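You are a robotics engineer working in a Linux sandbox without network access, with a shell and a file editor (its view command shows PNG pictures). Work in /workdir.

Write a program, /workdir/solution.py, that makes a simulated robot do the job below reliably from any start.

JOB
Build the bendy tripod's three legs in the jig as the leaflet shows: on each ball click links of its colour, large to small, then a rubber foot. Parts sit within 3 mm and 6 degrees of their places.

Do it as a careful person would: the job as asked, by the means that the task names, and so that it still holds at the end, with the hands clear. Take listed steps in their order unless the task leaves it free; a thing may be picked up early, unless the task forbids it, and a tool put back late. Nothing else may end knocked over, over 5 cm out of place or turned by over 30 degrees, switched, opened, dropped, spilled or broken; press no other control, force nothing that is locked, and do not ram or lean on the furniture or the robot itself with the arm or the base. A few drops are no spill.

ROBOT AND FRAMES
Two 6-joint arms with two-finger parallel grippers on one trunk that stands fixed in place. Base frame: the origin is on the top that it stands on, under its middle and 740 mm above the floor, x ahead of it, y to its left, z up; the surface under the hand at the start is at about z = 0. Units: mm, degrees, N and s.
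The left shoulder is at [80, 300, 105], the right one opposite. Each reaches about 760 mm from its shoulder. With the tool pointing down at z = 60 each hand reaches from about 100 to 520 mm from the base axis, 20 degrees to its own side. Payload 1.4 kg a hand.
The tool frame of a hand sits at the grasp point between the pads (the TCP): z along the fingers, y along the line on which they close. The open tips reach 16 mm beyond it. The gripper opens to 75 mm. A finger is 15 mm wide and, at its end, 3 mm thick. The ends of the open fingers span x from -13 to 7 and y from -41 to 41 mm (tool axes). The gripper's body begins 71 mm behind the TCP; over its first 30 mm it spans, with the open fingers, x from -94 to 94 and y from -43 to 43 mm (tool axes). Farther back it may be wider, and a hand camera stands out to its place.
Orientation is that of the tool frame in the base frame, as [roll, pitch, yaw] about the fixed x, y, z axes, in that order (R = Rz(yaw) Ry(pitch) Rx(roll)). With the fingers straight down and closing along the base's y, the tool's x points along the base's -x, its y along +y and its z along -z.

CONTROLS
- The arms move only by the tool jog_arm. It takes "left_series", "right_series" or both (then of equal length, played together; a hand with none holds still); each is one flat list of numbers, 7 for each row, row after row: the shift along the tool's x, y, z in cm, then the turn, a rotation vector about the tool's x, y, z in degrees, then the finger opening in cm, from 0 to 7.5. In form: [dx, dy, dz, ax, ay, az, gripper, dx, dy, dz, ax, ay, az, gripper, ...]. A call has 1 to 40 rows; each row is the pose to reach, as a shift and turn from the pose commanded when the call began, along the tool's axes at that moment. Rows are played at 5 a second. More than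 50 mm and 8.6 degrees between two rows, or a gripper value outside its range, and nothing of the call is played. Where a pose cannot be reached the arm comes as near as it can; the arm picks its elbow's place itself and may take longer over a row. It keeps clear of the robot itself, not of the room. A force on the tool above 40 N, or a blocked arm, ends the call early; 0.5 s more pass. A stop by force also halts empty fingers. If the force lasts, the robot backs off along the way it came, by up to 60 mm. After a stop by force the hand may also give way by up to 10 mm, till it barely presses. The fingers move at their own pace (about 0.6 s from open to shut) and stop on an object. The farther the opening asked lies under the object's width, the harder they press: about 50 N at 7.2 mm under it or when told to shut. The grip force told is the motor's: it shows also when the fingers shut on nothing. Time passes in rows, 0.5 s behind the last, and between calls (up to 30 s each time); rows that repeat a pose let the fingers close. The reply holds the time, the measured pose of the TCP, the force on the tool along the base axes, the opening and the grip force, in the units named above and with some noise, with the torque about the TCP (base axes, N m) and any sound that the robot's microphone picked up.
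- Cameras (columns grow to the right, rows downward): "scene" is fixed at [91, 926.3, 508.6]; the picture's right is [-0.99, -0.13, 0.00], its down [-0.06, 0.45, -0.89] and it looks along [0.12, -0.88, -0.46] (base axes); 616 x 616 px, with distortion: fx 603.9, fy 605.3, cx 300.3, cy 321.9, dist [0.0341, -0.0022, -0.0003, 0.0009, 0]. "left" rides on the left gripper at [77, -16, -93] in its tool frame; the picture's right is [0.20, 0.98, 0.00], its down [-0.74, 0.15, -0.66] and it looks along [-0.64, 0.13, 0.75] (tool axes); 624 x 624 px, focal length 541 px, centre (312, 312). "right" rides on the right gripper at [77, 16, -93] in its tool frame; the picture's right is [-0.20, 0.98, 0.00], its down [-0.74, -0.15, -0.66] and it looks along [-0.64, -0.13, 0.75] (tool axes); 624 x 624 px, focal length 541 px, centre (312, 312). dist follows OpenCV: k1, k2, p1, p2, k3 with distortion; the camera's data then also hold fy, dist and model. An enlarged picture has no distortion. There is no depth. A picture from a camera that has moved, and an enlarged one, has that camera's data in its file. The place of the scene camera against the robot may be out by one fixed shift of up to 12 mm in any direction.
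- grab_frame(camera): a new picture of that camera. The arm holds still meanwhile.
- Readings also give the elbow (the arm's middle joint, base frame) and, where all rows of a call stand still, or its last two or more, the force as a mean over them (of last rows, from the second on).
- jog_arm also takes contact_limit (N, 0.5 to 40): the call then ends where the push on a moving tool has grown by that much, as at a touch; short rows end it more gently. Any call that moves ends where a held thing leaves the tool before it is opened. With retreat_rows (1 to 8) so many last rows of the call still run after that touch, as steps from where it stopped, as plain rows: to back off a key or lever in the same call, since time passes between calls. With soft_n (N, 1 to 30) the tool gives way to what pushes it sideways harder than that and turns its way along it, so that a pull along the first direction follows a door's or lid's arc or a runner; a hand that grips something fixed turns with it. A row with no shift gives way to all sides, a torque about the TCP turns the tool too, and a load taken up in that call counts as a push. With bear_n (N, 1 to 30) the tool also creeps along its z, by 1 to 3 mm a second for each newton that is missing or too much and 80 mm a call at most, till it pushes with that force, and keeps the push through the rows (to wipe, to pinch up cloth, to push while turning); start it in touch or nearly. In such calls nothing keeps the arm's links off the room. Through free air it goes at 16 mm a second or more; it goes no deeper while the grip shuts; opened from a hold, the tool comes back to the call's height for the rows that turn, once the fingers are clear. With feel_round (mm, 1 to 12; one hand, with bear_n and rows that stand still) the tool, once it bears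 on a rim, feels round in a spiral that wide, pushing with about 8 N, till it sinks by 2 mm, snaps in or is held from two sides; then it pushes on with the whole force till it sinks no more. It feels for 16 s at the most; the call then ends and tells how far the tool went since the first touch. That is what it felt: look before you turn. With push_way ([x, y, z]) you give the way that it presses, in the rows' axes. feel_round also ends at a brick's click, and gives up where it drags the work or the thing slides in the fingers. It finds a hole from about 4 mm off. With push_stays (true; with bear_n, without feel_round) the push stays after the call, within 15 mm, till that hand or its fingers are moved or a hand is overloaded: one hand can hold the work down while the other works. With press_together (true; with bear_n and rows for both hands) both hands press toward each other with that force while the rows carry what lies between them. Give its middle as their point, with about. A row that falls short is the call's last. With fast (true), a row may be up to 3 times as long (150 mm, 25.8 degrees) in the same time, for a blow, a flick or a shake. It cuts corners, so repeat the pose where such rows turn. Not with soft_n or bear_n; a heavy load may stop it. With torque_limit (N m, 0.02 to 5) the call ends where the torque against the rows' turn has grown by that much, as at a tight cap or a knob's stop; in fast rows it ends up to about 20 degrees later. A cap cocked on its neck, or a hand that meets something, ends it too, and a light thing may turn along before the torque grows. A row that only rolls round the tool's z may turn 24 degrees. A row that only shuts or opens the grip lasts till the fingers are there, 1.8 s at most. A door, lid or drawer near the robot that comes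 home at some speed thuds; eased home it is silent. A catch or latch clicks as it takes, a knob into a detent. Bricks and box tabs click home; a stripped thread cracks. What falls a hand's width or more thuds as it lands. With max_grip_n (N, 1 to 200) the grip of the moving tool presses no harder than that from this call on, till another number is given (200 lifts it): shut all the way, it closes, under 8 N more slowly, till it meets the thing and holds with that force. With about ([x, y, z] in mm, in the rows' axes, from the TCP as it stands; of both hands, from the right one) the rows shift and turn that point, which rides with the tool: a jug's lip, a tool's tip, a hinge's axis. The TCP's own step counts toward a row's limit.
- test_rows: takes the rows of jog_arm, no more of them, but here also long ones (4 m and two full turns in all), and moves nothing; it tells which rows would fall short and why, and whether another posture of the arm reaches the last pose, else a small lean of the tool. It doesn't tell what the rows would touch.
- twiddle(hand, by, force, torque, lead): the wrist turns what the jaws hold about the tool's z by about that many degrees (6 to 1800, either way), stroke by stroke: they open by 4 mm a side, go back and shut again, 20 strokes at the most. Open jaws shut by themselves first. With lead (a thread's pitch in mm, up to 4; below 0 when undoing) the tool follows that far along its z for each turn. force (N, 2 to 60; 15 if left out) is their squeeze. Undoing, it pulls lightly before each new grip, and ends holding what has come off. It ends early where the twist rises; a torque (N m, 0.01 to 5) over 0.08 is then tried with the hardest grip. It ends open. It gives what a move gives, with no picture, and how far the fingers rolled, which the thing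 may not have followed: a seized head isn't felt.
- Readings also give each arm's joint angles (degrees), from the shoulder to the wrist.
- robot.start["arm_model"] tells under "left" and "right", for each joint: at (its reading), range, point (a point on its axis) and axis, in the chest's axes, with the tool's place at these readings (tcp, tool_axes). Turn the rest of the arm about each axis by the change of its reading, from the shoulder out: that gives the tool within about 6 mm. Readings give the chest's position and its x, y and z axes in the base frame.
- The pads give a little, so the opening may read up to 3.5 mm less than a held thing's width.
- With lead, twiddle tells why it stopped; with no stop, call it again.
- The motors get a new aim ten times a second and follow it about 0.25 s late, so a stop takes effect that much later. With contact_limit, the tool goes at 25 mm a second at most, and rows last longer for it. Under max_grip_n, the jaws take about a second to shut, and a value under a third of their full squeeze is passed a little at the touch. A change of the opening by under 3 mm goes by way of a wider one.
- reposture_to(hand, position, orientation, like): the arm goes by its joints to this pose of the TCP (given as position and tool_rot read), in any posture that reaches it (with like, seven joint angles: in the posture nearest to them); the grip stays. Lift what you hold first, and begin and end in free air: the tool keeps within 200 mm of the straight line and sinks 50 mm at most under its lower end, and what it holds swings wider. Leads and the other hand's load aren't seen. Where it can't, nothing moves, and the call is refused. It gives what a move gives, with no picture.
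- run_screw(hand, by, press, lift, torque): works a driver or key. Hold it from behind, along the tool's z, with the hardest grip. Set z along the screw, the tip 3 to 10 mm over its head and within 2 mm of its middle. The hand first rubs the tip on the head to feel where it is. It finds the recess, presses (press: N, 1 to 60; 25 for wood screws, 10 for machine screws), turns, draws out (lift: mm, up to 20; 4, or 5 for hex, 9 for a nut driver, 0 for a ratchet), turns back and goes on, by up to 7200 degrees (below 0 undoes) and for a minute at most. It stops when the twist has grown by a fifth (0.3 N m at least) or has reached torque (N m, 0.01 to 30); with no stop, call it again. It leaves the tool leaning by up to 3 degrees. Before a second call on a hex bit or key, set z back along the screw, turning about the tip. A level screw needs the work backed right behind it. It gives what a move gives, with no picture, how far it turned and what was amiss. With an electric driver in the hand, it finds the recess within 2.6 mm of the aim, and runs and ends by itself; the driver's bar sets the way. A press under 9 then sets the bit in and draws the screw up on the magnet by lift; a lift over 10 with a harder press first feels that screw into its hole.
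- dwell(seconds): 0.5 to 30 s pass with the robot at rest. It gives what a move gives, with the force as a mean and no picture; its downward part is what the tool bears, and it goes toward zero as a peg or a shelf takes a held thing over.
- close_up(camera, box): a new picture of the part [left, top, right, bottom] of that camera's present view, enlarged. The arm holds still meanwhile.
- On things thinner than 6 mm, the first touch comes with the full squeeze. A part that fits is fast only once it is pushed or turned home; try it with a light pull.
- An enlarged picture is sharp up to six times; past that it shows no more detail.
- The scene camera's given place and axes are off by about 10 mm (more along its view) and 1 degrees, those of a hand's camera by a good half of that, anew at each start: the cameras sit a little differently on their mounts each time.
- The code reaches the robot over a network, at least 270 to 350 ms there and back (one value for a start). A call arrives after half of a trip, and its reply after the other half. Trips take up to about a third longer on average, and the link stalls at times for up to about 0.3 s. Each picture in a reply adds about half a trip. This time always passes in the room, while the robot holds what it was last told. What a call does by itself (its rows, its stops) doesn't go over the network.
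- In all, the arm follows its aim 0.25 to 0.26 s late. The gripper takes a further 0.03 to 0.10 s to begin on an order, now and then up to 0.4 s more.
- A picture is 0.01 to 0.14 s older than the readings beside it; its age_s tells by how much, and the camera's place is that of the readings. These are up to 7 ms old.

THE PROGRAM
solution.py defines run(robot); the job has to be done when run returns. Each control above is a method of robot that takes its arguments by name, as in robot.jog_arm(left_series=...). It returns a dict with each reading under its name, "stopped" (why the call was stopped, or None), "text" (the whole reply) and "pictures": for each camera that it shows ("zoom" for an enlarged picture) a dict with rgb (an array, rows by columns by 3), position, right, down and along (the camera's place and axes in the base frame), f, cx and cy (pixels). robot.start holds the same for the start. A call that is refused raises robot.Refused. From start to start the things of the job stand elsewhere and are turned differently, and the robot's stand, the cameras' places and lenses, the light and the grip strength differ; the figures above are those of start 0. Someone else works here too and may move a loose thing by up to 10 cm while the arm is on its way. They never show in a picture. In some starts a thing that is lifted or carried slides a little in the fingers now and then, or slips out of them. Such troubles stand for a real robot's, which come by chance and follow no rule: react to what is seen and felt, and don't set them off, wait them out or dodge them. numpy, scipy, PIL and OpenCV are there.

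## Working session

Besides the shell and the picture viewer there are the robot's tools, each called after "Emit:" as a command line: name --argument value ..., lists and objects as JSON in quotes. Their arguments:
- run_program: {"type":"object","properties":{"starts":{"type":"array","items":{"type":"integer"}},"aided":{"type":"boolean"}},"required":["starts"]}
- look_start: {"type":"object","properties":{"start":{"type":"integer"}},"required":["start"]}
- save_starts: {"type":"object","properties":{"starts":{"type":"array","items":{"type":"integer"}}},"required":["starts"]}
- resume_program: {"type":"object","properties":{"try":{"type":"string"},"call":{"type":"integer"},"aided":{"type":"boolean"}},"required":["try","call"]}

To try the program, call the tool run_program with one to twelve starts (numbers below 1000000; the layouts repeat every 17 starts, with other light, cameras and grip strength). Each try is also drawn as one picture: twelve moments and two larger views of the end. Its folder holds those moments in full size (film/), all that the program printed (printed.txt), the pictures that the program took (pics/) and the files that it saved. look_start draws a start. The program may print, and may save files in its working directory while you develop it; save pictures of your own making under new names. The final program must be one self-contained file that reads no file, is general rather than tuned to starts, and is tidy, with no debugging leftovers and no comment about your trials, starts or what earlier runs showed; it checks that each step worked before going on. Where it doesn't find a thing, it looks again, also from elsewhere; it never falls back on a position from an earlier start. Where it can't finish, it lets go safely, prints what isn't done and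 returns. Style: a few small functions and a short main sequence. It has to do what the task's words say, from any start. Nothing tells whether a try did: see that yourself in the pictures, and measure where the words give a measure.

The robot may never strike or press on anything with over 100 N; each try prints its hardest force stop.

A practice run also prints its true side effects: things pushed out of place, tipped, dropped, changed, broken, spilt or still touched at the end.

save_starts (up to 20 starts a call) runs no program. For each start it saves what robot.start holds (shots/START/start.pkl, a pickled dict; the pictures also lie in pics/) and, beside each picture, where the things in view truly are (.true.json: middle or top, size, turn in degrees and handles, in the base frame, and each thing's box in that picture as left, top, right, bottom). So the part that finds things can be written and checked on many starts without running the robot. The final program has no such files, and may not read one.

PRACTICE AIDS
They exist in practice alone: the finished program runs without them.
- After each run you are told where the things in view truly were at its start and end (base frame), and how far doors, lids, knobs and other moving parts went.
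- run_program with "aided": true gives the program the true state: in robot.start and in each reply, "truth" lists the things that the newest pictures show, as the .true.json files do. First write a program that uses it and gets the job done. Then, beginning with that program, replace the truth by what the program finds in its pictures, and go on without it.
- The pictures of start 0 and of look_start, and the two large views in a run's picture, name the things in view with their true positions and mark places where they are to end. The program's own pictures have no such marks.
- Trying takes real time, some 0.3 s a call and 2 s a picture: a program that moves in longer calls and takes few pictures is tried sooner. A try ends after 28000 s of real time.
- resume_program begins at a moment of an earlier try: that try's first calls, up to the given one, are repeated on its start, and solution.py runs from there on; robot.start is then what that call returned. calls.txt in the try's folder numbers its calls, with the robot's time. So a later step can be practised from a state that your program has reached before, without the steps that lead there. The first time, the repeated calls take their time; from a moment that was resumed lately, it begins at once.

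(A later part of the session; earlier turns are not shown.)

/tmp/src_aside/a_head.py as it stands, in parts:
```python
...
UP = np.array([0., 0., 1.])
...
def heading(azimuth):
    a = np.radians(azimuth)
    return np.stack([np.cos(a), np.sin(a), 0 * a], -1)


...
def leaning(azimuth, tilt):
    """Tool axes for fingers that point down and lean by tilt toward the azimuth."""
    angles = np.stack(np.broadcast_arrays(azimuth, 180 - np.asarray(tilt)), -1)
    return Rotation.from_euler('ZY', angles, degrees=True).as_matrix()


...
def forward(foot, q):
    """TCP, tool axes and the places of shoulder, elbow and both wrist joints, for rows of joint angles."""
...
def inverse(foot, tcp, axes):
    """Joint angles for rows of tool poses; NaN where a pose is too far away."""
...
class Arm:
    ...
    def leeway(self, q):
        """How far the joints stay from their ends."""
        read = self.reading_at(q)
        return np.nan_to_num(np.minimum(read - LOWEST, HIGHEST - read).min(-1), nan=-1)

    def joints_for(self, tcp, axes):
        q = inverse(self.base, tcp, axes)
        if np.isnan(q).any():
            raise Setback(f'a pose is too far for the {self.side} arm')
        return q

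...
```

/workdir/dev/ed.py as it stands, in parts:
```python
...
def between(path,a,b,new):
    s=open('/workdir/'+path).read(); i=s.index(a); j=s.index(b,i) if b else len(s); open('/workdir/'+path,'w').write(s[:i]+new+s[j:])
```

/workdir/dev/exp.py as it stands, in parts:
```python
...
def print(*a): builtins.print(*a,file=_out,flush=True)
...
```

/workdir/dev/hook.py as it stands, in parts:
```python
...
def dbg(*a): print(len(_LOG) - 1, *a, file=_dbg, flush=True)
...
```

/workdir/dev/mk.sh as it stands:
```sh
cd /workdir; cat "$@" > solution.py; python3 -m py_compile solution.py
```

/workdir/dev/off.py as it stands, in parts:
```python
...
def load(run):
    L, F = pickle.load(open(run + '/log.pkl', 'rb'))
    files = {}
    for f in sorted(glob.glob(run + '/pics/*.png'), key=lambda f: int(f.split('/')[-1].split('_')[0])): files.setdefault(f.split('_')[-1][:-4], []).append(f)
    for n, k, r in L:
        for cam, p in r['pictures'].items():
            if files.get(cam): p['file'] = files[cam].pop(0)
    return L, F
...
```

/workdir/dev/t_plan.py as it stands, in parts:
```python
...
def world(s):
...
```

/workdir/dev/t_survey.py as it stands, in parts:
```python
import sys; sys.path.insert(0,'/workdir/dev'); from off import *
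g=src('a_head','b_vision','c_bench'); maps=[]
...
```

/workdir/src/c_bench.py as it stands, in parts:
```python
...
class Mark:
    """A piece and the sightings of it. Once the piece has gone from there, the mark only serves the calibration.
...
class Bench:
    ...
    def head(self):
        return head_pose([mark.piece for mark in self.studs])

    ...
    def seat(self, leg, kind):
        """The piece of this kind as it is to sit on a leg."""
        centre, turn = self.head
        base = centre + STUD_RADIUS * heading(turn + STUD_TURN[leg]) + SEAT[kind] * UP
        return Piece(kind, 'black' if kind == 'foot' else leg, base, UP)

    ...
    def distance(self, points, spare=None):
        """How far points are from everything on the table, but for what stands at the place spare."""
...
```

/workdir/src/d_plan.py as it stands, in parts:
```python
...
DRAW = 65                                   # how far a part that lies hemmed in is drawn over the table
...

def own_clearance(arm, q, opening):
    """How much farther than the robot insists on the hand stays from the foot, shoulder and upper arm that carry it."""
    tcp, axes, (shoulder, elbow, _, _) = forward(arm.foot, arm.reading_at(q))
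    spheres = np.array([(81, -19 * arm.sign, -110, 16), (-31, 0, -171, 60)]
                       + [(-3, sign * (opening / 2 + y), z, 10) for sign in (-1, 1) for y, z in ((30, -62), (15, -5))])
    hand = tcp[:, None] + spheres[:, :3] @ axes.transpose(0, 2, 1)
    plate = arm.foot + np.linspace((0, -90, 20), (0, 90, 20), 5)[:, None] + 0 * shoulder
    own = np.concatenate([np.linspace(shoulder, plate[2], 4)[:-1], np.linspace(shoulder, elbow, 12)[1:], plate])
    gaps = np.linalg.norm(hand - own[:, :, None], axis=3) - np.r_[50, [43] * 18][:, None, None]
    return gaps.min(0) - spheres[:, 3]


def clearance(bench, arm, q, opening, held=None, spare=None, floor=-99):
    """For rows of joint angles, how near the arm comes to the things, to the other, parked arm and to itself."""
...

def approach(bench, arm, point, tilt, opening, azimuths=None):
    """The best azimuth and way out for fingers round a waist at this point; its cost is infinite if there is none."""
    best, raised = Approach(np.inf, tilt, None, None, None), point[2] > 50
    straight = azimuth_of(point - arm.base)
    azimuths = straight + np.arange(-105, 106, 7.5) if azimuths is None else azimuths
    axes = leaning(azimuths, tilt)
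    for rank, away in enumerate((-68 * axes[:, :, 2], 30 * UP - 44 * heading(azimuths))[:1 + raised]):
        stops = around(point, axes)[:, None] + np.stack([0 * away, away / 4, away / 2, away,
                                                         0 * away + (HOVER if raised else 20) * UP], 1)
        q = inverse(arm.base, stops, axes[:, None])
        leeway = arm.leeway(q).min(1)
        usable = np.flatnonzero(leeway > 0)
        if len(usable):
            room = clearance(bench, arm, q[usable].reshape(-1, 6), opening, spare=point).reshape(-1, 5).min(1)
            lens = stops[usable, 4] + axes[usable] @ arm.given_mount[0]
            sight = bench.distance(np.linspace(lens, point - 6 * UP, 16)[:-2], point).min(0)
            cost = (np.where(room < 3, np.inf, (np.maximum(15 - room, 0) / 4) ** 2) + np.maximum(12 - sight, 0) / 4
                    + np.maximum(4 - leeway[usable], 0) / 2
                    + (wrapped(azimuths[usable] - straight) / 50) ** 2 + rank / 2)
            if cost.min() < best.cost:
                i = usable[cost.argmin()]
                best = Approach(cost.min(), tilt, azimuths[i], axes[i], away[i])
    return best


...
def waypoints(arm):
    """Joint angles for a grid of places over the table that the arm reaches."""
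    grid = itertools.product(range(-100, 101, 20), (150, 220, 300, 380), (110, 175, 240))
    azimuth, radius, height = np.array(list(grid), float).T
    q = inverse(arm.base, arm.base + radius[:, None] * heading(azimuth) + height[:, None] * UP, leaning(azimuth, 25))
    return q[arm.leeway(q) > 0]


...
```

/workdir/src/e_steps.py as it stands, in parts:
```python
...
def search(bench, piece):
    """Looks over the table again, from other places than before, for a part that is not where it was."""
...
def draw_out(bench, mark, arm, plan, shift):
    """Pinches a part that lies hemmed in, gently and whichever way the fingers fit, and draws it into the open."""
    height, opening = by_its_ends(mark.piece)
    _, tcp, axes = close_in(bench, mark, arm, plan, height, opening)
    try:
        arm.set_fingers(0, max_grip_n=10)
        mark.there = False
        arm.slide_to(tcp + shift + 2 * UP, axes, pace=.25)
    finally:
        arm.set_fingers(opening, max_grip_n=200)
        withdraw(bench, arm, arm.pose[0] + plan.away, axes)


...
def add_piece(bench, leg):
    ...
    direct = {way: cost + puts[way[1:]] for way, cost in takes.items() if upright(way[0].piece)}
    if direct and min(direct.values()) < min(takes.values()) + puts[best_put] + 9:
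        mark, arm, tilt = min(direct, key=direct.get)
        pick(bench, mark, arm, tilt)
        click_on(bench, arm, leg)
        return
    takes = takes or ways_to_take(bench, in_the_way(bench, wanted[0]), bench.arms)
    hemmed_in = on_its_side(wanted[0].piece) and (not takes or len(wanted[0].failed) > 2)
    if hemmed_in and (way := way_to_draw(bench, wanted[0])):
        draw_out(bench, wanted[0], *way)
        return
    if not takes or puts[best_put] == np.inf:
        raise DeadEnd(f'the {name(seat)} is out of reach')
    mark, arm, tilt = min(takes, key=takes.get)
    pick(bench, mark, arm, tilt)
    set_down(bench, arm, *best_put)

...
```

```bash
cd /workdir; export OMP_NUM_THREADS=1; cat > dev/t_route.py <<'E'
import sys; sys.path.insert(0,'/workdir/dev'); from t_plan import *
H=g['heading']; bad=n_=0; T=0; mins=[]
for n in range(*map(int,sys.argv[1:3])):
    rng=np.random.default_rng(n); b=world(n%17); level=rng.integers(1,4)
    for k in b.built: b.built[k]=level+(rng.random()<.5)
    b.marks=[m for m in b.marks if g['KINDS'].index(m.piece.kind)>=level]
    for a in b.arms: put(a,a.parked)
    for tries in range(200):
        spot=b.head[0]+rng.uniform(70,220)*H(rng.uniform(-180,180)) if n%3 else rng.uniform(62,100)*H(rng.uniform(-90,90))
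        arm=b.arms[rng.integers(2)]; tilt=rng.choice(g['TILTS']); az=rng.uniform(-180,180)
        if b.distance(spot)<12: continue
        p=g['approach'](b,arm,spot+14*UP,tilt,50,np.array([az,az+180]))
        if 3<p.cost<np.inf: break
    else: continue
    arm.width=arm.opening=50; goal=arm.joints_for(g['around'](spot+14*UP,p.axes)+p.away,p.axes); t0=time.time(); n_+=1
    try:
        R=g['route'](b,arm,goal); path=np.vstack([np.linspace(x,y,60) for x,y in zip([arm.q,*R],R)]); mins.append(g['clearance'](b,arm,path,50).min())
    except g['Setback']: bad+=1; print(n,spot[:2].round(),arm.side,tilt,round(p.azimuth),'room',g['clearance'](b,arm,goal[None],50,floor=42).round(),flush=True)
    T+=time.time()-t0
print('bad',bad,'of',n_,'time',T/n_,'min clearance',np.percentile(mins,[0,5,25,50]))
E
timeout 280 python3 dev/t_route.py 0 200 | tail -15
cat > /tmp/e.py <<'E'
import sys; sys.path.insert(0,'/workdir/dev'); from ed import *
between('src/d_plan.py','def waypoints(arm):','    tcps = forward(arm.base, nodes)[0]','''def waypoints(arm, goal):
    """Joint angles for a grid of places over the table that the arm reaches, and for some round both ends of a way."""
    grid = itertools.product(range(-100, 101, 20), (150, 220, 300, 380), (110, 175, 240))
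    azimuth, radius, height = np.array(list(grid), float).T
    q = [inverse(arm.base, arm.base + radius[:, None] * heading(azimuth) + height[:, None] * UP, leaning(azimuth, 25))]
    for tcp, axes in zip(*forward(arm.base, np.array([arm.q, goal]))[:2]):
        q.append(inverse(arm.base, tcp + list(itertools.product((-60, 0, 60), (-60, 0, 60), (15, 80))), axes))
    q = np.vstack(q)
    return q[arm.leeway(q) > 0]


def route(bench, arm, goal):
    """Joint angles to pass through on the way to the goal, well clear of everything."""
    def room(q):
        return clearance(bench, arm, q, max(arm.width, arm.opening), arm.held, floor=42)

    nodes = waypoints(arm, goal)
    nodes = np.vstack([arm.q, goal, nodes[room(nodes) > 25]])
''')
E
python3 /tmp/e.py; timeout 280 python3 dev/t_route.py 0 200 | tail -15
```

```text
29 [ 371. -110.] left 27 -82 room [3.]
33 [42. 78.] right -12 5 room [21.]
44 [90. 74.] right 22 -173 room [28.]
53 [137.  -5.] left 0 16 room [18.]
171 [ 83. -47.] left 0 10 room [23.]
182 [144.  57.] right 17 5 room [9.]
bad 6 of 200 time 0.5967213189601899 min clearance [ 3.1  6.9 15.6 23.9]
44 [90. 74.] right 22 -173 room [28.]
53 [137.  -5.] left 0 16 room [18.]
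bad 2 of 200 time 0.6284003400802612 min clearance [ 3.1  6.9 15.8 23.9]
```

```bash
cd /workdir; export OMP_NUM_THREADS=1; cat > /tmp/r.py <<'E'
import sys; sys.path.insert(0,'/workdir/dev'); from t_plan import *
b=world(2); b.leaflet=np.array([460.,96,0]),6.
for lv in (2,3):
    b.built={'orange':2,'teal':lv,'white':lv}; b.marks=[m for m in b.marks if g['KINDS'].index(m.piece.kind)>=2 and m.piece[:2]!=('small','orange')]
    m=Mark(g['lying'](b.seat('orange','small'),np.array([457.,-6,0]),85.),[]); b.marks.append(m)
    for a in b.arms: put(a,a.parked)
    w=g['way_to_draw'](b,m)
    if not w: print(lv,'none'); continue
    arm,p,shift=w; h,arm.opening=g['by_its_ends'](m.piece); arm.width=arm.opening; goal=arm.joints_for(g['around'](m.piece.base+h*m.piece.axis,p.axes)+p.away,p.axes)
    print(arm.side,p[:3],g['clearance'](b,arm,goal[None],arm.opening,floor=42))
    try: R=g['route'](b,arm,goal); print(g['forward'](arm.base,R)[0],g['clearance'](b,arm,np.vstack([np.linspace(x,y,60) for x,y in zip([arm.q,*R],R)]),arm.opening).min())
    except g['Setback'] as e: print(e)
E
python3 /tmp/r.py; grep -B3 -A3 "did not close" runs/034_start8/dbg.txt | cut -c1-170 | head -50
```

```text
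right (np.float64(7.443082926876792), 22, np.float64(-0.22868727193519334)) [10.5]
[[367.2   2.8 164. ]
 [367.2  62.8  99. ]
 [427.2   2.8  84. ]] 10.493790072884075
right (np.float64(7.443082926876792), 22, np.float64(-0.22868727193519334)) [10.5]
[[250.   29.1 240. ]
 [367.2  62.8  99. ]
 [427.2   2.8  84. ]] 9.854954392974854
317   measure True [81.4 26.3 17.6] 0.88/1.00 [-2.6 20.3]
319   measure True [83.2 30.8 18.8] 1.00/1.00 [-0.8 24.8]
321   closed in aside -0.0 skew -18 cost 10.8
325   SETBACK in pick the fingers did not close on the medium orange link 
325 PICK medium orange link [82.8 29.  18.2] [-0.  -1.  -0.2] left 45 clock 551.3
327   measure True [85.3 30.6 18.8] 0.81/1.00 [-0.7 25.6]
329   measure True [85.5 30.4 19. ] 0.96/1.00 [-0.5 25.4]
330   closed in aside -0.0 skew -18 cost 13.0
334   SETBACK in pick the fingers did not close on the medium orange link 
334 PICK medium orange link [84.7 28.9 18.2] [-0.  -1.  -0.2] left 45 clock 564.4
336   measure True [85. 25. 17.] 0.90/1.00 [-2. 20.]
339   measure True [87.4 29.5 18.3] 1.00/1.00 [ 0.4 24.5]
341   closed in aside -0.0 skew -18 cost 11.0
345   SETBACK in pick the fingers did not close on the medium orange link 
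345 DRAW medium orange link [86.  26.3 18.2] [-0.  -1.  -0.2] right 45 144.11918848907035 2.8942188598770797 [ 26.6 -59.3   0. ]
349   measure True [81.9 30.4 22.7] 0.95/1.00 [-0.1 27.4]
353   measure True [81.8 30.8 22.2] 0.98/1.00 [-0.2 27.8]
--
517   measure True [ 43.5 -72.5  19.4] 0.97/1.00 [-20.5 -12.5]
519   measure True [ 44.  -71.9  19. ] 0.92/1.00 [-20.  -11.9]
520   closed in aside 0.0 skew -18 cost 11.6
524   SETBACK in pick the fingers did not close on the medium teal link 
524 PICK medium teal link [ 43.5 -72.8  18.2] [ 0.8  0.6 -0.2] right -32 clock 903.8
526   measure True [ 44.2 -72.   20.1] 0.98/1.00 [-19.8 -12. ]
528   measure True [ 43.  -71.6  18.9] 0.99/1.00 [-21.  -11.6]
```

```bash
cd /workdir; cat > /tmp/sk.py <<'E'
import glob,re,pickle
for run in sorted(glob.glob('runs/03[34]_*')):
    L,_=pickle.load(open(run+'/log.pkl','rb')); lines=open(run+'/dbg.txt').read().splitlines(); cur=None
    for i,l in enumerate(lines):
        if ' PICK ' in l: cur=l if l.count('[')>1 else None
        if ' DRAW ' in l: cur=None
        if 'closed in' in l and cur:
            k=int(l.split()[0]); sk=int(re.search(r'skew (-?\d+)',l)[1]); s='left' if ' left ' in cur else 'right'
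            if sk%180: print(run[5:],cur.split('[')[0],cur.split(']')[-1].split('clock')[0],l.split('in',1)[1],'w',L[k+1][2].get(s+'_gripper_width'),'FAIL' if 'did not close' in lines[i+1] else 'ok')
            else: print('straight','FAIL' if 'did not close' in lines[i+1] else 'ok')
            cur=None
E
python3 /tmp/sk.py | sort | uniq -c
```

```text
      1 033_start11 726 PICK small orange link   left 45   aside 0.0 skew 162 cost 9.1 w 23.9 ok
      1 033_start2 1068 PICK rubber foot   left -22   aside 0.0 skew 162 cost 14.7 w 24.0 ok
      1 033_start2 329 PICK large white link   right 38   aside -12.9 skew -18 cost 22.0 w 35.1 FAIL
      1 033_start2 619 PICK medium orange link   right 45   aside 0.0 skew 162 cost 4.5 w 27.8 ok
      1 033_start4 658 PICK medium white link   left 45   aside 0.0 skew 162 cost 5.8 w 28.0 ok
      1 033_start4 935 PICK small orange link   right 27   aside 12.9 skew 18 cost 12.1 w 27.6 FAIL
      1 033_start4 945 PICK small orange link   right 22   aside 12.9 skew 18 cost 12.1 w 23.7 ok
      1 034_start15 1328 PICK rubber foot   left 45   aside 0.0 skew -162 cost 9.1 w 23.5 ok
      1 034_start15 181 PICK large orange link   right 45   aside -0.0 skew 162 cost 8.8 w 34.8 FAIL
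      1 034_start15 640 PICK medium teal link   left -40   aside 0.0 skew 18 cost 8.4 w 27.6 ok
      1 034_start5 427 PICK large white link   right 45   aside 0.0 skew 162 cost 4.5 w 31.9 ok
      1 034_start8 1035 PICK small teal link   right 45   aside 0.0 skew 162 cost 6.1 w 23.7 ok
      1 034_start8 1414 PICK rubber foot   right 45   aside 0.0 skew 162 cost 5.4 w 24.1 ok
      1 034_start8 1482 PICK rubber foot   left 45   aside 0.0 skew -162 cost 5.4 w 23.5 ok
      1 034_start8 314 PICK medium orange link   left 45   aside -0.0 skew -18 cost 10.8 w 31.7 FAIL
      1 034_start8 325 PICK medium orange link   left 45   aside -0.0 skew -18 cost 13.0 w 31.5 FAIL
      1 034_start8 334 PICK medium orange link   left 45   aside -0.0 skew -18 cost 11.0 w 31.7 FAIL
      1 034_start8 515 PICK medium teal link   right -22   aside 0.0 skew -18 cost 11.6 w 31.0 FAIL
      1 034_start8 524 PICK medium teal link   right -32   aside 0.0 skew -18 cost 12.5 w 27.4 ok
      1 034_start8 777 PICK medium white link   right 45   aside 0.0 skew -162 cost 5.6 w 27.4 ok
     61 straight ok
```

```bash
cd /workdir; export OMP_NUM_THREADS=1; (timeout 500 python3 dev/t_plan.py 0 1 2 3 4 5 6 7 8 > /tmp/p1.txt 2>&1 &); timeout 500 python3 dev/t_plan.py 9 10 11 12 13 14 15 16 > /tmp/p2.txt 2>&1; sleep 30; cut -c1-230 /tmp/p1.txt /tmp/p2.txt; sh dev/mk.sh src/[a-z]_*.py; awk 'length>120' solution.py | wc -l; wc -l solution.py; python3 -m pyflakes solution.py 2>&1 | head; cp solution.py keep/final2.py; rm -rf keep/src_final2; cp -r src keep/src_final2
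```

```text
0 33 s 12 lo L0 38:6.7  v0/7 >-15:0.6 v1/9 |lt R32 30:0.4  v0/30 RELAY[236.  -4.]t32:0.0 v0/48 |fb L0 38:0.6  v1/19 RELAY[356. 356.]t0:0.0 v0/21 
1 31 s 12 
2 32 s 12 
3 29 s 13 fb L0 38:0.6  v1/22 RELAY[308. 452.]t0:0.0 v0/26 |fb L-12 15:0.2  v1/25 RELAY[260. 524.]t-12:0.6 v0/36 
4 29 s 13 fb L-32 38:3.3  v1/24 RELAY[332. 308.]t-32:2.5 v0/28 
5 30 s 12 
6 28 s 10 
7 37 s 12 st R0 -75:5.3  v1/16 RELAY[140. -28.]t0:0.0 v2/22 
9 29 s 9 
10 32 s 11 
11 25 s 10 
12 28 s 11 
13 31 s 12 
14 28 s 11 
15 24 s 12 
16 31 s 12 
0
1499 solution.py
python3.13: No module named pyflakes
```

Emit:
run_program --starts '[101,102,103,104,105,106,107,108]'

```text
start 101: the program ran to its end; ended at 717 s after 475 calls; force stops 0; side effects: none; picture: runs/035_start101/film.png
truly, at the start (base frame, mm): large orange link middle [195.0, 411.0, 27.0], turned -149.0 degrees; medium orange link middle [200.0, -108.0, 25.0], turned -8.0 degrees; small orange link middle [235.0, 240.0, 22.0], turned 169.0 degrees; rubber foot middle [367.0, -112.0, 15.0], turned -123.0 degrees; large teal link middle [376.0, -17.0, 27.0], turned 40.0 degrees; medium teal link middle [524.0, 333.0, 25.0], turned 75.0 degrees; small teal link middle [442.0, -203.0, 22.0], turned 163.0 degrees; rubber foot middle [338.0, 185.0, 15.0], turned -148.0 degrees; large white link middle [420.0, 128.0, 27.0], turned -113.0 degrees; medium white link middle [189.0, 19.0, 25.0], turned 172.0 degrees; small white link middle [391.0, 257.0, 22.0], turned 162.0 degrees; rubber foot middle [489.0, 246.0, 15.0], turned -175.0 degrees; bendy tripod head middle [279.0, 80.0, 46.0], turned -90.0 degrees; leaflet middle [583.0, -7.0, 133.0], turned -87.0 degrees
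truly, at the end (base frame, mm): large orange link middle [311.0, 79.0, 95.0], turned 101.0 degrees; medium orange link middle [311.0, 79.0, 135.0], turned 21.0 degrees; small orange link middle [311.0, 79.0, 170.0], turned 124.0 degrees; rubber foot middle [264.0, 53.0, 197.0], turned -94.0 degrees; medium teal link middle [264.0, 106.0, 135.0], turned 14.0 degrees; small teal link middle [264.0, 106.0, 170.0], turned -147.0 degrees; rubber foot middle [311.0, 79.0, 197.0], turned -166.0 degrees; large white link middle [264.0, 53.0, 95.0], turned 75.0 degrees; medium white link middle [264.0, 53.0, 135.0], turned -174.0 degrees; small white link middle [264.0, 53.0, 170.0], turned 120.0 degrees; rubber foot middle [264.0, 106.0, 197.0], turned 164.0 degrees; bendy tripod head middle [280.0, 80.0, 46.0], turned -90.0 degrees
Setback: a part has been moved.
All three legs are built.

start 102: the program ran to its end; ended at 755 s after 495 calls; force stops 0; side effects: none; picture: runs/035_start102/film.png
truly, at the start (base frame, mm): large orange link middle [141.0, 243.0, 27.0], turned -85.0 degrees; medium orange link middle [142.0, 22.0, 25.0], turned 130.0 degrees; small orange link middle [395.0, 198.0, 22.0], turned -169.0 degrees; rubber foot middle [345.0, 2.0, 15.0], turned -6.0 degrees; large teal link middle [336.0, 95.0, 27.0], turned -75.0 degrees; medium teal link middle [343.0, 305.0, 25.0], turned -42.0 degrees; small teal link middle [134.0, -193.0, 22.0], turned -175.0 degrees; rubber foot middle [315.0, 417.0, 15.0], turned 89.0 degrees; large white link middle [424.0, 461.0, 27.0], turned -99.0 degrees; medium white link middle [165.0, 89.0, 25.0], turned -67.0 degrees; small white link middle [308.0, -199.0, 22.0], turned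 28.0 degrees; rubber foot middle [170.0, 319.0, 15.0], turned -134.0 degrees; bendy tripod head middle [279.0, 180.0, 46.0], turned -90.0 degrees; leaflet middle [581.0, 99.0, 133.0], turned -93.0 degrees
truly, at the end (base frame, mm): large orange link middle [311.0, 180.0, 95.0], turned -127.0 degrees; medium orange link middle [311.0, 180.0, 135.0], turned 177.0 degrees; small orange link middle [311.0, 180.0, 170.0], turned -140.0 degrees; rubber foot middle [311.0, 180.0, 197.0], turned 14.0 degrees; large teal link middle [264.0, 207.0, 95.0], turned -92.0 degrees; medium teal link middle [264.0, 207.0, 135.0], turned -97.0 degrees; small teal link middle [264.0, 207.0, 170.0], turned -81.0 degrees; rubber foot middle [264.0, 153.0, 197.0], turned 30.0 degrees; large white link middle [264.0, 153.0, 95.0], turned -113.0 degrees; medium white link middle [264.0, 153.0, 135.0], turned -2.0 degrees; small white link middle [264.0, 153.0, 170.0], turned 56.0 degrees; rubber foot middle [264.0, 207.0, 197.0], turned -119.0 degrees; bendy tripod head middle [280.0, 180.0, 46.0], turned -90.0 degrees; dive filter middle [322.0, -745.0, 35.0], turned -90.0 degrees; anti-fog insert middle [360.0, -745.0, 26.0], turned -90.0 degrees; filter block middle [344.0, -745.0, 9.0], turned -90.0 degrees
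Setback: the rubber foot slipped out.
Setback: a part has been moved.
Setback: the rubber foot has gone from its place.
Setback: the fingers did not close on the rubber foot.
All three legs are built.

start 103: the program ran to its end; ended at 623 s after 443 calls; force stops 0; side effects: none; picture: runs/035_start103/film.png
truly, at the start (base frame, mm): large orange link middle [320.0, 295.0, 27.0], turned -158.0 degrees; medium orange link middle [341.0, -268.0, 25.0], turned -100.0 degrees; small orange link middle [175.0, -81.0, 22.0], turned -15.0 degrees; rubber foot middle [340.0, -177.0, 15.0], turned -78.0 degrees; large teal link middle [174.0, -389.0, 27.0], turned -66.0 degrees; medium teal link middle [250.0, 79.0, 25.0], turned -116.0 degrees; small teal link middle [183.0, -200.0, 22.0], turned -129.0 degrees; large white link middle [116.0, 35.0, 27.0], turned -31.0 degrees; medium white link middle [386.0, 42.0, 25.0], turned 163.0 degrees; small white link middle [276.0, -160.0, 22.0], turned -116.0 degrees; rubber foot middle [279.0, 154.0, 15.0], turned 170.0 degrees; leaflet middle [557.0, -29.0, 133.0], turned -88.0 degrees; bendy tripod head middle [279.0, -20.0, 46.0], turned -90.0 degrees
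truly, at the end (base frame, mm): large orange link middle [310.0, -20.0, 95.0], turned 152.0 degrees; medium orange link middle [310.0, -20.0, 135.0], turned -58.0 degrees; large teal link middle [263.0, 7.0, 95.0], turned 110.0 degrees; medium teal link middle [263.0, 7.0, 135.0], turned -100.0 degrees; small teal link middle [263.0, 7.0, 170.0], turned -89.0 degrees; rubber foot middle [264.0, -47.0, 197.0], turned 71.0 degrees; large white link middle [264.0, -47.0, 95.0], turned -60.0 degrees; medium white link middle [264.0, -47.0, 135.0], turned 126.0 degrees; small white link middle [264.0, -47.0, 170.0], turned -98.0 degrees; bendy tripod head middle [279.0, -20.0, 46.0], turned -89.0 degrees
All three legs are built.

start 104: the program ran to its end; ended at 612 s after 421 calls; force stops 0; side effects: none; picture: runs/035_start104/film.png
truly, at the start (base frame, mm): large orange link middle [255.0, 236.0, 27.0], turned -52.0 degrees; medium orange link middle [364.0, 209.0, 25.0], turned 38.0 degrees; small orange link middle [231.0, -102.0, 22.0], turned 132.0 degrees; rubber foot middle [328.0, -275.0, 15.0], turned 67.0 degrees; medium teal link middle [244.0, 367.0, 25.0], turned 151.0 degrees; small teal link middle [170.0, -377.0, 22.0], turned -39.0 degrees; rubber foot middle [238.0, 112.0, 15.0], turned -20.0 degrees; large white link middle [174.0, 47.0, 27.0], turned -170.0 degrees; medium white link middle [334.0, -190.0, 25.0], turned -148.0 degrees; small white link middle [408.0, -301.0, 22.0], turned -105.0 degrees; rubber foot middle [365.0, 65.0, 15.0], turned -50.0 degrees; leaflet middle [554.0, 102.0, 133.0], turned -84.0 degrees; bendy tripod head middle [279.0, -20.0, 46.0], turned -90.0 degrees
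truly, at the end (base frame, mm): large orange link middle [310.0, -19.0, 95.0], turned -100.0 degrees; medium orange link middle [310.0, -19.0, 135.0], turned 4.0 degrees; small orange link middle [310.0, -19.0, 170.0], turned 115.0 degrees; rubber foot middle [310.0, -19.0, 197.0], turned 110.0 degrees; medium teal link middle [264.0, 7.0, 135.0], turned 64.0 degrees; small teal link middle [264.0, 7.0, 170.0], turned 100.0 degrees; rubber foot middle [264.0, 7.0, 197.0], turned -36.0 degrees; large white link middle [264.0, -47.0, 95.0], turned 177.0 degrees; medium white link middle [264.0, -47.0, 135.0], turned -113.0 degrees; small white link middle [264.0, -47.0, 170.0], turned -52.0 degrees; rubber foot middle [264.0, -47.0, 197.0], turned -11.0 degrees; bendy tripod head middle [279.0, -20.0, 46.0], turned -90.0 degrees
All three legs are built.

start 105: the program ran to its end; ended at 641 s after 449 calls; force stops 0; side effects: none; picture: runs/035_start105/film.png
truly, at the start (base frame, mm): large orange link middle [247.0, 439.0, 27.0], turned -174.0 degrees; medium orange link middle [220.0, -46.0, 25.0], turned -68.0 degrees; small orange link middle [245.0, 242.0, 22.0], turned 49.0 degrees; rubber foot middle [453.0, -78.0, 15.0], turned 58.0 degrees; large teal link middle [321.0, -128.0, 27.0], turned 41.0 degrees; small teal link middle [313.0, 26.0, 22.0], turned 98.0 degrees; large white link middle [351.0, 208.0, 27.0], turned -73.0 degrees; medium white link middle [123.0, 20.0, 25.0], turned -2.0 degrees; small white link middle [347.0, 80.0, 22.0], turned -66.0 degrees; rubber foot middle [176.0, 286.0, 15.0], turned -51.0 degrees; leaflet middle [538.0, 216.0, 133.0], turned -85.0 degrees; bendy tripod head middle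 [229.0, 130.0, 46.0], turned -90.0 degrees
truly, at the end (base frame, mm): large orange link middle [261.0, 130.0, 95.0], turned 114.0 degrees; medium orange link middle [261.0, 130.0, 135.0], turned -42.0 degrees; small orange link middle [261.0, 130.0, 170.0], turned 12.0 degrees; rubber foot middle [261.0, 130.0, 197.0], turned 63.0 degrees; large teal link middle [214.0, 157.0, 95.0], turned 50.0 degrees; medium teal link middle [214.0, 157.0, 135.0], turned 90.0 degrees; small teal link middle [214.0, 157.0, 170.0], turned 73.0 degrees; rubber foot middle [214.0, 103.0, 197.0], turned -123.0 degrees; medium white link middle [214.0, 103.0, 135.0], turned -27.0 degrees; small white link middle [214.0, 103.0, 170.0], turned -42.0 degrees; rubber foot middle [214.0, 157.0, 197.0], turned -116.0 degrees; bendy tripod head middle [230.0, 130.0, 46.0], turned -90.0 degrees; leaflet middle [538.0, 216.0, 133.0], turned -85.0 degrees; dive filter middle [272.0, -795.0, 35.0], turned -90.0 degrees; anti-fog insert middle [310.0, -795.0, 26.0], turned -90.0 degrees
All three legs are built.

start 106: the program ran to its end; ended at 704 s after 478 calls; force stops 0; side effects: none; picture: runs/035_start106/film.png
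truly, at the start (base frame, mm): large orange link middle [117.0, 157.0, 27.0], turned -179.0 degrees; medium orange link middle [283.0, -313.0, 25.0], turned -69.0 degrees; small orange link middle [415.0, 186.0, 22.0], turned -169.0 degrees; rubber foot middle [213.0, -83.0, 15.0], turned -81.0 degrees; large teal link middle [412.0, -197.0, 27.0], turned 10.0 degrees; medium teal link middle [320.0, 415.0, 25.0], turned 39.0 degrees; small teal link middle [451.0, 23.0, 22.0], turned 46.0 degrees; large white link middle [366.0, 36.0, 27.0], turned 30.0 degrees; medium white link middle [420.0, -44.0, 25.0], turned -108.0 degrees; small white link middle [229.0, -273.0, 22.0], turned 67.0 degrees; rubber foot middle [134.0, 287.0, 15.0], turned -69.0 degrees; leaflet middle [591.0, 178.0, 133.0], turned -88.0 degrees; bendy tripod head middle [279.0, 80.0, 46.0], turned -90.0 degrees
truly, at the end (base frame, mm): large orange link middle [311.0, 79.0, 95.0], turned -155.0 degrees; medium orange link middle [311.0, 79.0, 135.0], turned -1.0 degrees; small orange link middle [311.0, 79.0, 170.0], turned 168.0 degrees; rubber foot middle [311.0, 79.0, 197.0], turned -51.0 degrees; large teal link middle [264.0, 106.0, 95.0], turned 23.0 degrees; medium teal link middle [264.0, 106.0, 135.0], turned -42.0 degrees; small teal link middle [264.0, 106.0, 170.0], turned 70.0 degrees; rubber foot middle [264.0, 53.0, 197.0], turned -55.0 degrees; large white link middle [264.0, 53.0, 95.0], turned -78.0 degrees; medium white link middle [264.0, 53.0, 135.0], turned -90.0 degrees; small white link middle [264.0, 53.0, 170.0], turned 148.0 degrees; rubber foot middle [264.0, 106.0, 197.0], turned -74.0 degrees; bendy tripod head middle [280.0, 79.0, 46.0], turned -90.0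 degrees
Setback: the large orange link has gone from its place.
All three legs are built.

start 107: the program ran to its end; ended at 615 s after 431 calls; force stops 0; side effects: none; picture: runs/035_start107/film.png
truly, at the start (base frame, mm): large orange link middle [145.0, 217.0, 27.0], turned -102.0 degrees; medium orange link middle [280.0, 168.0, 25.0], turned 34.0 degrees; small orange link middle [355.0, -188.0, 22.0], turned -88.0 degrees; rubber foot middle [205.0, -436.0, 15.0], turned 170.0 degrees; large teal link middle [380.0, -50.0, 27.0], turned -105.0 degrees; medium teal link middle [151.0, -83.0, 25.0], turned -97.0 degrees; small teal link middle [419.0, -172.0, 22.0], turned -76.0 degrees; rubber foot middle [120.0, 32.0, 15.0], turned -131.0 degrees; large white link middle [211.0, 353.0, 27.0], turned 35.0 degrees; medium white link middle [248.0, -330.0, 25.0], turned -165.0 degrees; small white link middle [332.0, -391.0, 22.0], turned 92.0 degrees; rubber foot middle [428.0, 270.0, 15.0], turned 104.0 degrees; bendy tripod head middle [279.0, -20.0, 46.0], turned -90.0 degrees; leaflet middle [591.0, -27.0, 133.0], turned -85.0 degrees
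truly, at the end (base frame, mm): large orange link middle [310.0, -21.0, 95.0], turned -174.0 degrees; medium orange link middle [310.0, -21.0, 135.0], turned 12.0 degrees; small orange link middle [310.0, -21.0, 170.0], turned -61.0 degrees; rubber foot middle [263.0, -46.0, 197.0], turned -77.0 degrees; large teal link middle [264.0, 7.0, 95.0], turned -152.0 degrees; medium teal link middle [264.0, 7.0, 135.0], turned -76.0 degrees; small teal link middle [264.0, 7.0, 170.0], turned -42.0 degrees; rubber foot middle [310.0, -21.0, 197.0], turned -104.0 degrees; large white link middle [263.0, -46.0, 95.0], turned -139.0 degrees; medium white link middle [263.0, -46.0, 135.0], turned -77.0 degrees; small white link middle [263.0, -46.0, 170.0], turned 160.0 degrees; rubber foot middle [264.0, 7.0, 197.0], turned 51.0 degrees; bendy tripod head middle [279.0, -20.0, 46.0], turned -91.0 degrees
All three legs are built.

start 108: the program ran to its end; ended at 600 s after 428 calls; force stops 0; side effects: none; picture: runs/035_start108/film.png
truly, at the start (base frame, mm): large orange link middle [324.0, 281.0, 27.0], turned -57.0 degrees; medium orange link middle [436.0, 46.0, 25.0], turned -86.0 degrees; small orange link middle [221.0, -59.0, 22.0], turned -54.0 degrees; rubber foot middle [467.0, -275.0, 15.0], turned 35.0 degrees; large teal link middle [305.0, -331.0, 27.0], turned -134.0 degrees; medium teal link middle [340.0, -66.0, 25.0], turned 95.0 degrees; small teal link middle [395.0, 102.0, 22.0], turned 122.0 degrees; rubber foot middle [327.0, 165.0, 15.0], turned 55.0 degrees; medium white link middle [228.0, -143.0, 25.0], turned 110.0 degrees; small white link middle [196.0, 128.0, 22.0], turned 43.0 degrees; rubber foot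 middle [157.0, 197.0, 15.0], turned 2.0 degrees; leaflet middle [571.0, 105.0, 133.0], turned -92.0 degrees; bendy tripod head middle [279.0, 30.0, 46.0], turned -90.0 degrees
truly, at the end (base frame, mm): large orange link middle [310.0, 30.0, 95.0], turned -99.0 degrees; medium orange link middle [310.0, 30.0, 135.0], turned -98.0 degrees; small orange link middle [310.0, 30.0, 170.0], turned -57.0 degrees; rubber foot middle [263.0, 3.0, 197.0], turned 88.0 degrees; small teal link middle [263.0, 56.0, 170.0], turned 103.0 degrees; rubber foot middle [310.0, 30.0, 197.0], turned 35.0 degrees; small white link middle [263.0, 3.0, 170.0], turned 19.0 degrees; bendy tripod head middle [279.0, 30.0, 46.0], turned -90.0 degrees
All three legs are built.
```

```bash
cd /workdir; cat > dev/last.py <<'E'
import sys,glob,cv2,numpy as np
ims=[]
for run in sys.argv[1:]:
    f=sorted(glob.glob(run+'/pics/*.png'),key=lambda f:int(f.split('/')[-1].split('_')[0]))[-1]
    im=((cv2.imread(f)/255)**.75*255).astype(np.uint8); im=cv2.resize(im,(400,400),interpolation=cv2.INTER_AREA)
    cv2.putText(im,run.split('_')[-1],(5,20),0,.6,(0,255,255),2); ims.append(im)
n=min(len(ims),4)
while len(ims)%n: ims.append(ims[0]*0)
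cv2.imwrite('pics/a.png',np.vstack([np.hstack(ims[i:i+n]) for i in range(0,len(ims),n)]))
E
python3 dev/last.py runs/035_start103 runs/035_start108 runs/035_start102; ls runs/035_start102/pics/*.png | wc -l; head -3 runs/035_start102/calls.txt | cut -c1-200; grep -n "dwell\|left the tool" runs/035_start102/calls.txt | cut -c1-200
```

```text
127
1 2.0 s jog_arm
2 4.0 s jog_arm
3 6.1 s jog_arm
384:384 555.9 s dwell
```

View /workdir/pics/a.png

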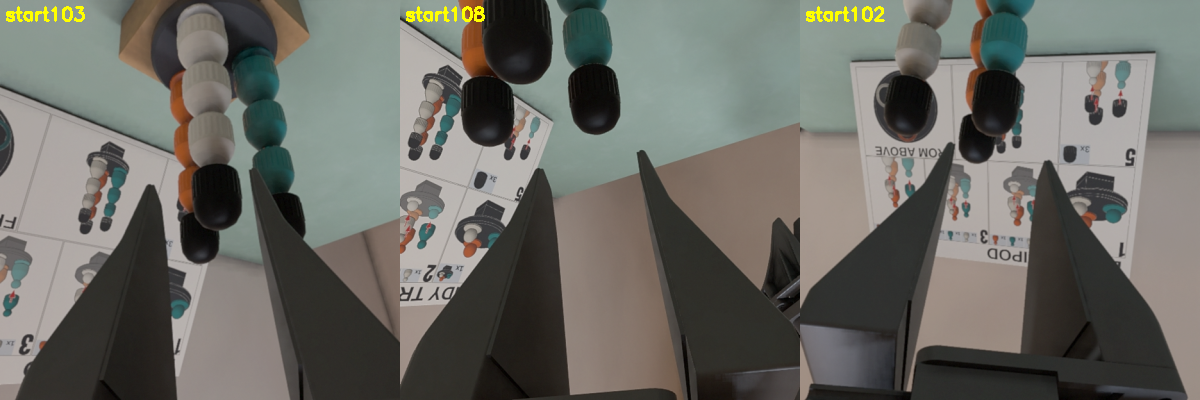

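```bash
cd /workdir; cat > dev/span.py <<'E'
import sys,glob,cv2,numpy as np
run,a,b=sys.argv[1],int(sys.argv[2]),int(sys.argv[3]); size=int(sys.argv[4]) if len(sys.argv)>4 else 260
F=sorted(glob.glob(run+'/pics/*.png'),key=lambda f:int(f.split('/')[-1].split('_')[0]))[a:b]; ims=[]
for f in F:
    im=((cv2.imread(f)/255)**.75*255).astype(np.uint8); im=cv2.resize(im,(size,size),interpolation=cv2.INTER_AREA)
    cv2.putText(im,f.split('/')[-1][:-4],(5,20),0,.5,(0,255,255),1); ims.append(im)
n=1560//size
while len(ims)%n: ims.append(ims[0]*0)
cv2.imwrite('pics/a.png',np.vstack([np.hstack(ims[i:i+n]) for i in range(0,len(ims),n)]))
E
head -384 runs/035_start102/calls.txt | grep -c grab; python3 dev/span.py runs/035_start102 98 122; sed -n 378,420p runs/035_start102/calls.txt | awk '{printf "%s:%s:%s ",$1,$2,substr($4,1,4)}'
```

```text
95
378:546.2:jog_ 379:547.7:jog_ 380:548.7:jog_ 381:550.4:jog_ 382:550.7:grab 383:554.0:jog_ 384:555.9:dwel 385:557.2:jog_ 386:559.7:jog_ 387:564.2:jog_ 388:564.6:grab 389:567.0:jog_ 390:567.4:grab 391:569.8:jog_ 392:570.2:grab 393:572.2:jog_ 394:572.6:grab 395:574.6:jog_ 396:575.0:grab 397:577.3:jog_ 398:577.7:grab 399:580.1:jog_ 400:580.5:grab 401:583.1:jog_ 402:583.5:grab 403:585.3:jog_ 404:585.6:grab 405:587.5:jog_ 406:587.8:grab 407:590.5:jog_ 408:590.8:grab 409:593.6:jog_ 410:593.9:grab 411:596.0:jog_ 412:596.3:grab 413:600.3:jog_ 414:605.0:jog_ 415:615.7:jog_ 416:618.2:jog_ 417:618.6:grab 418:624.7:jog_ 419:629.6:jog_ 420:632.1:jog_ 
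```

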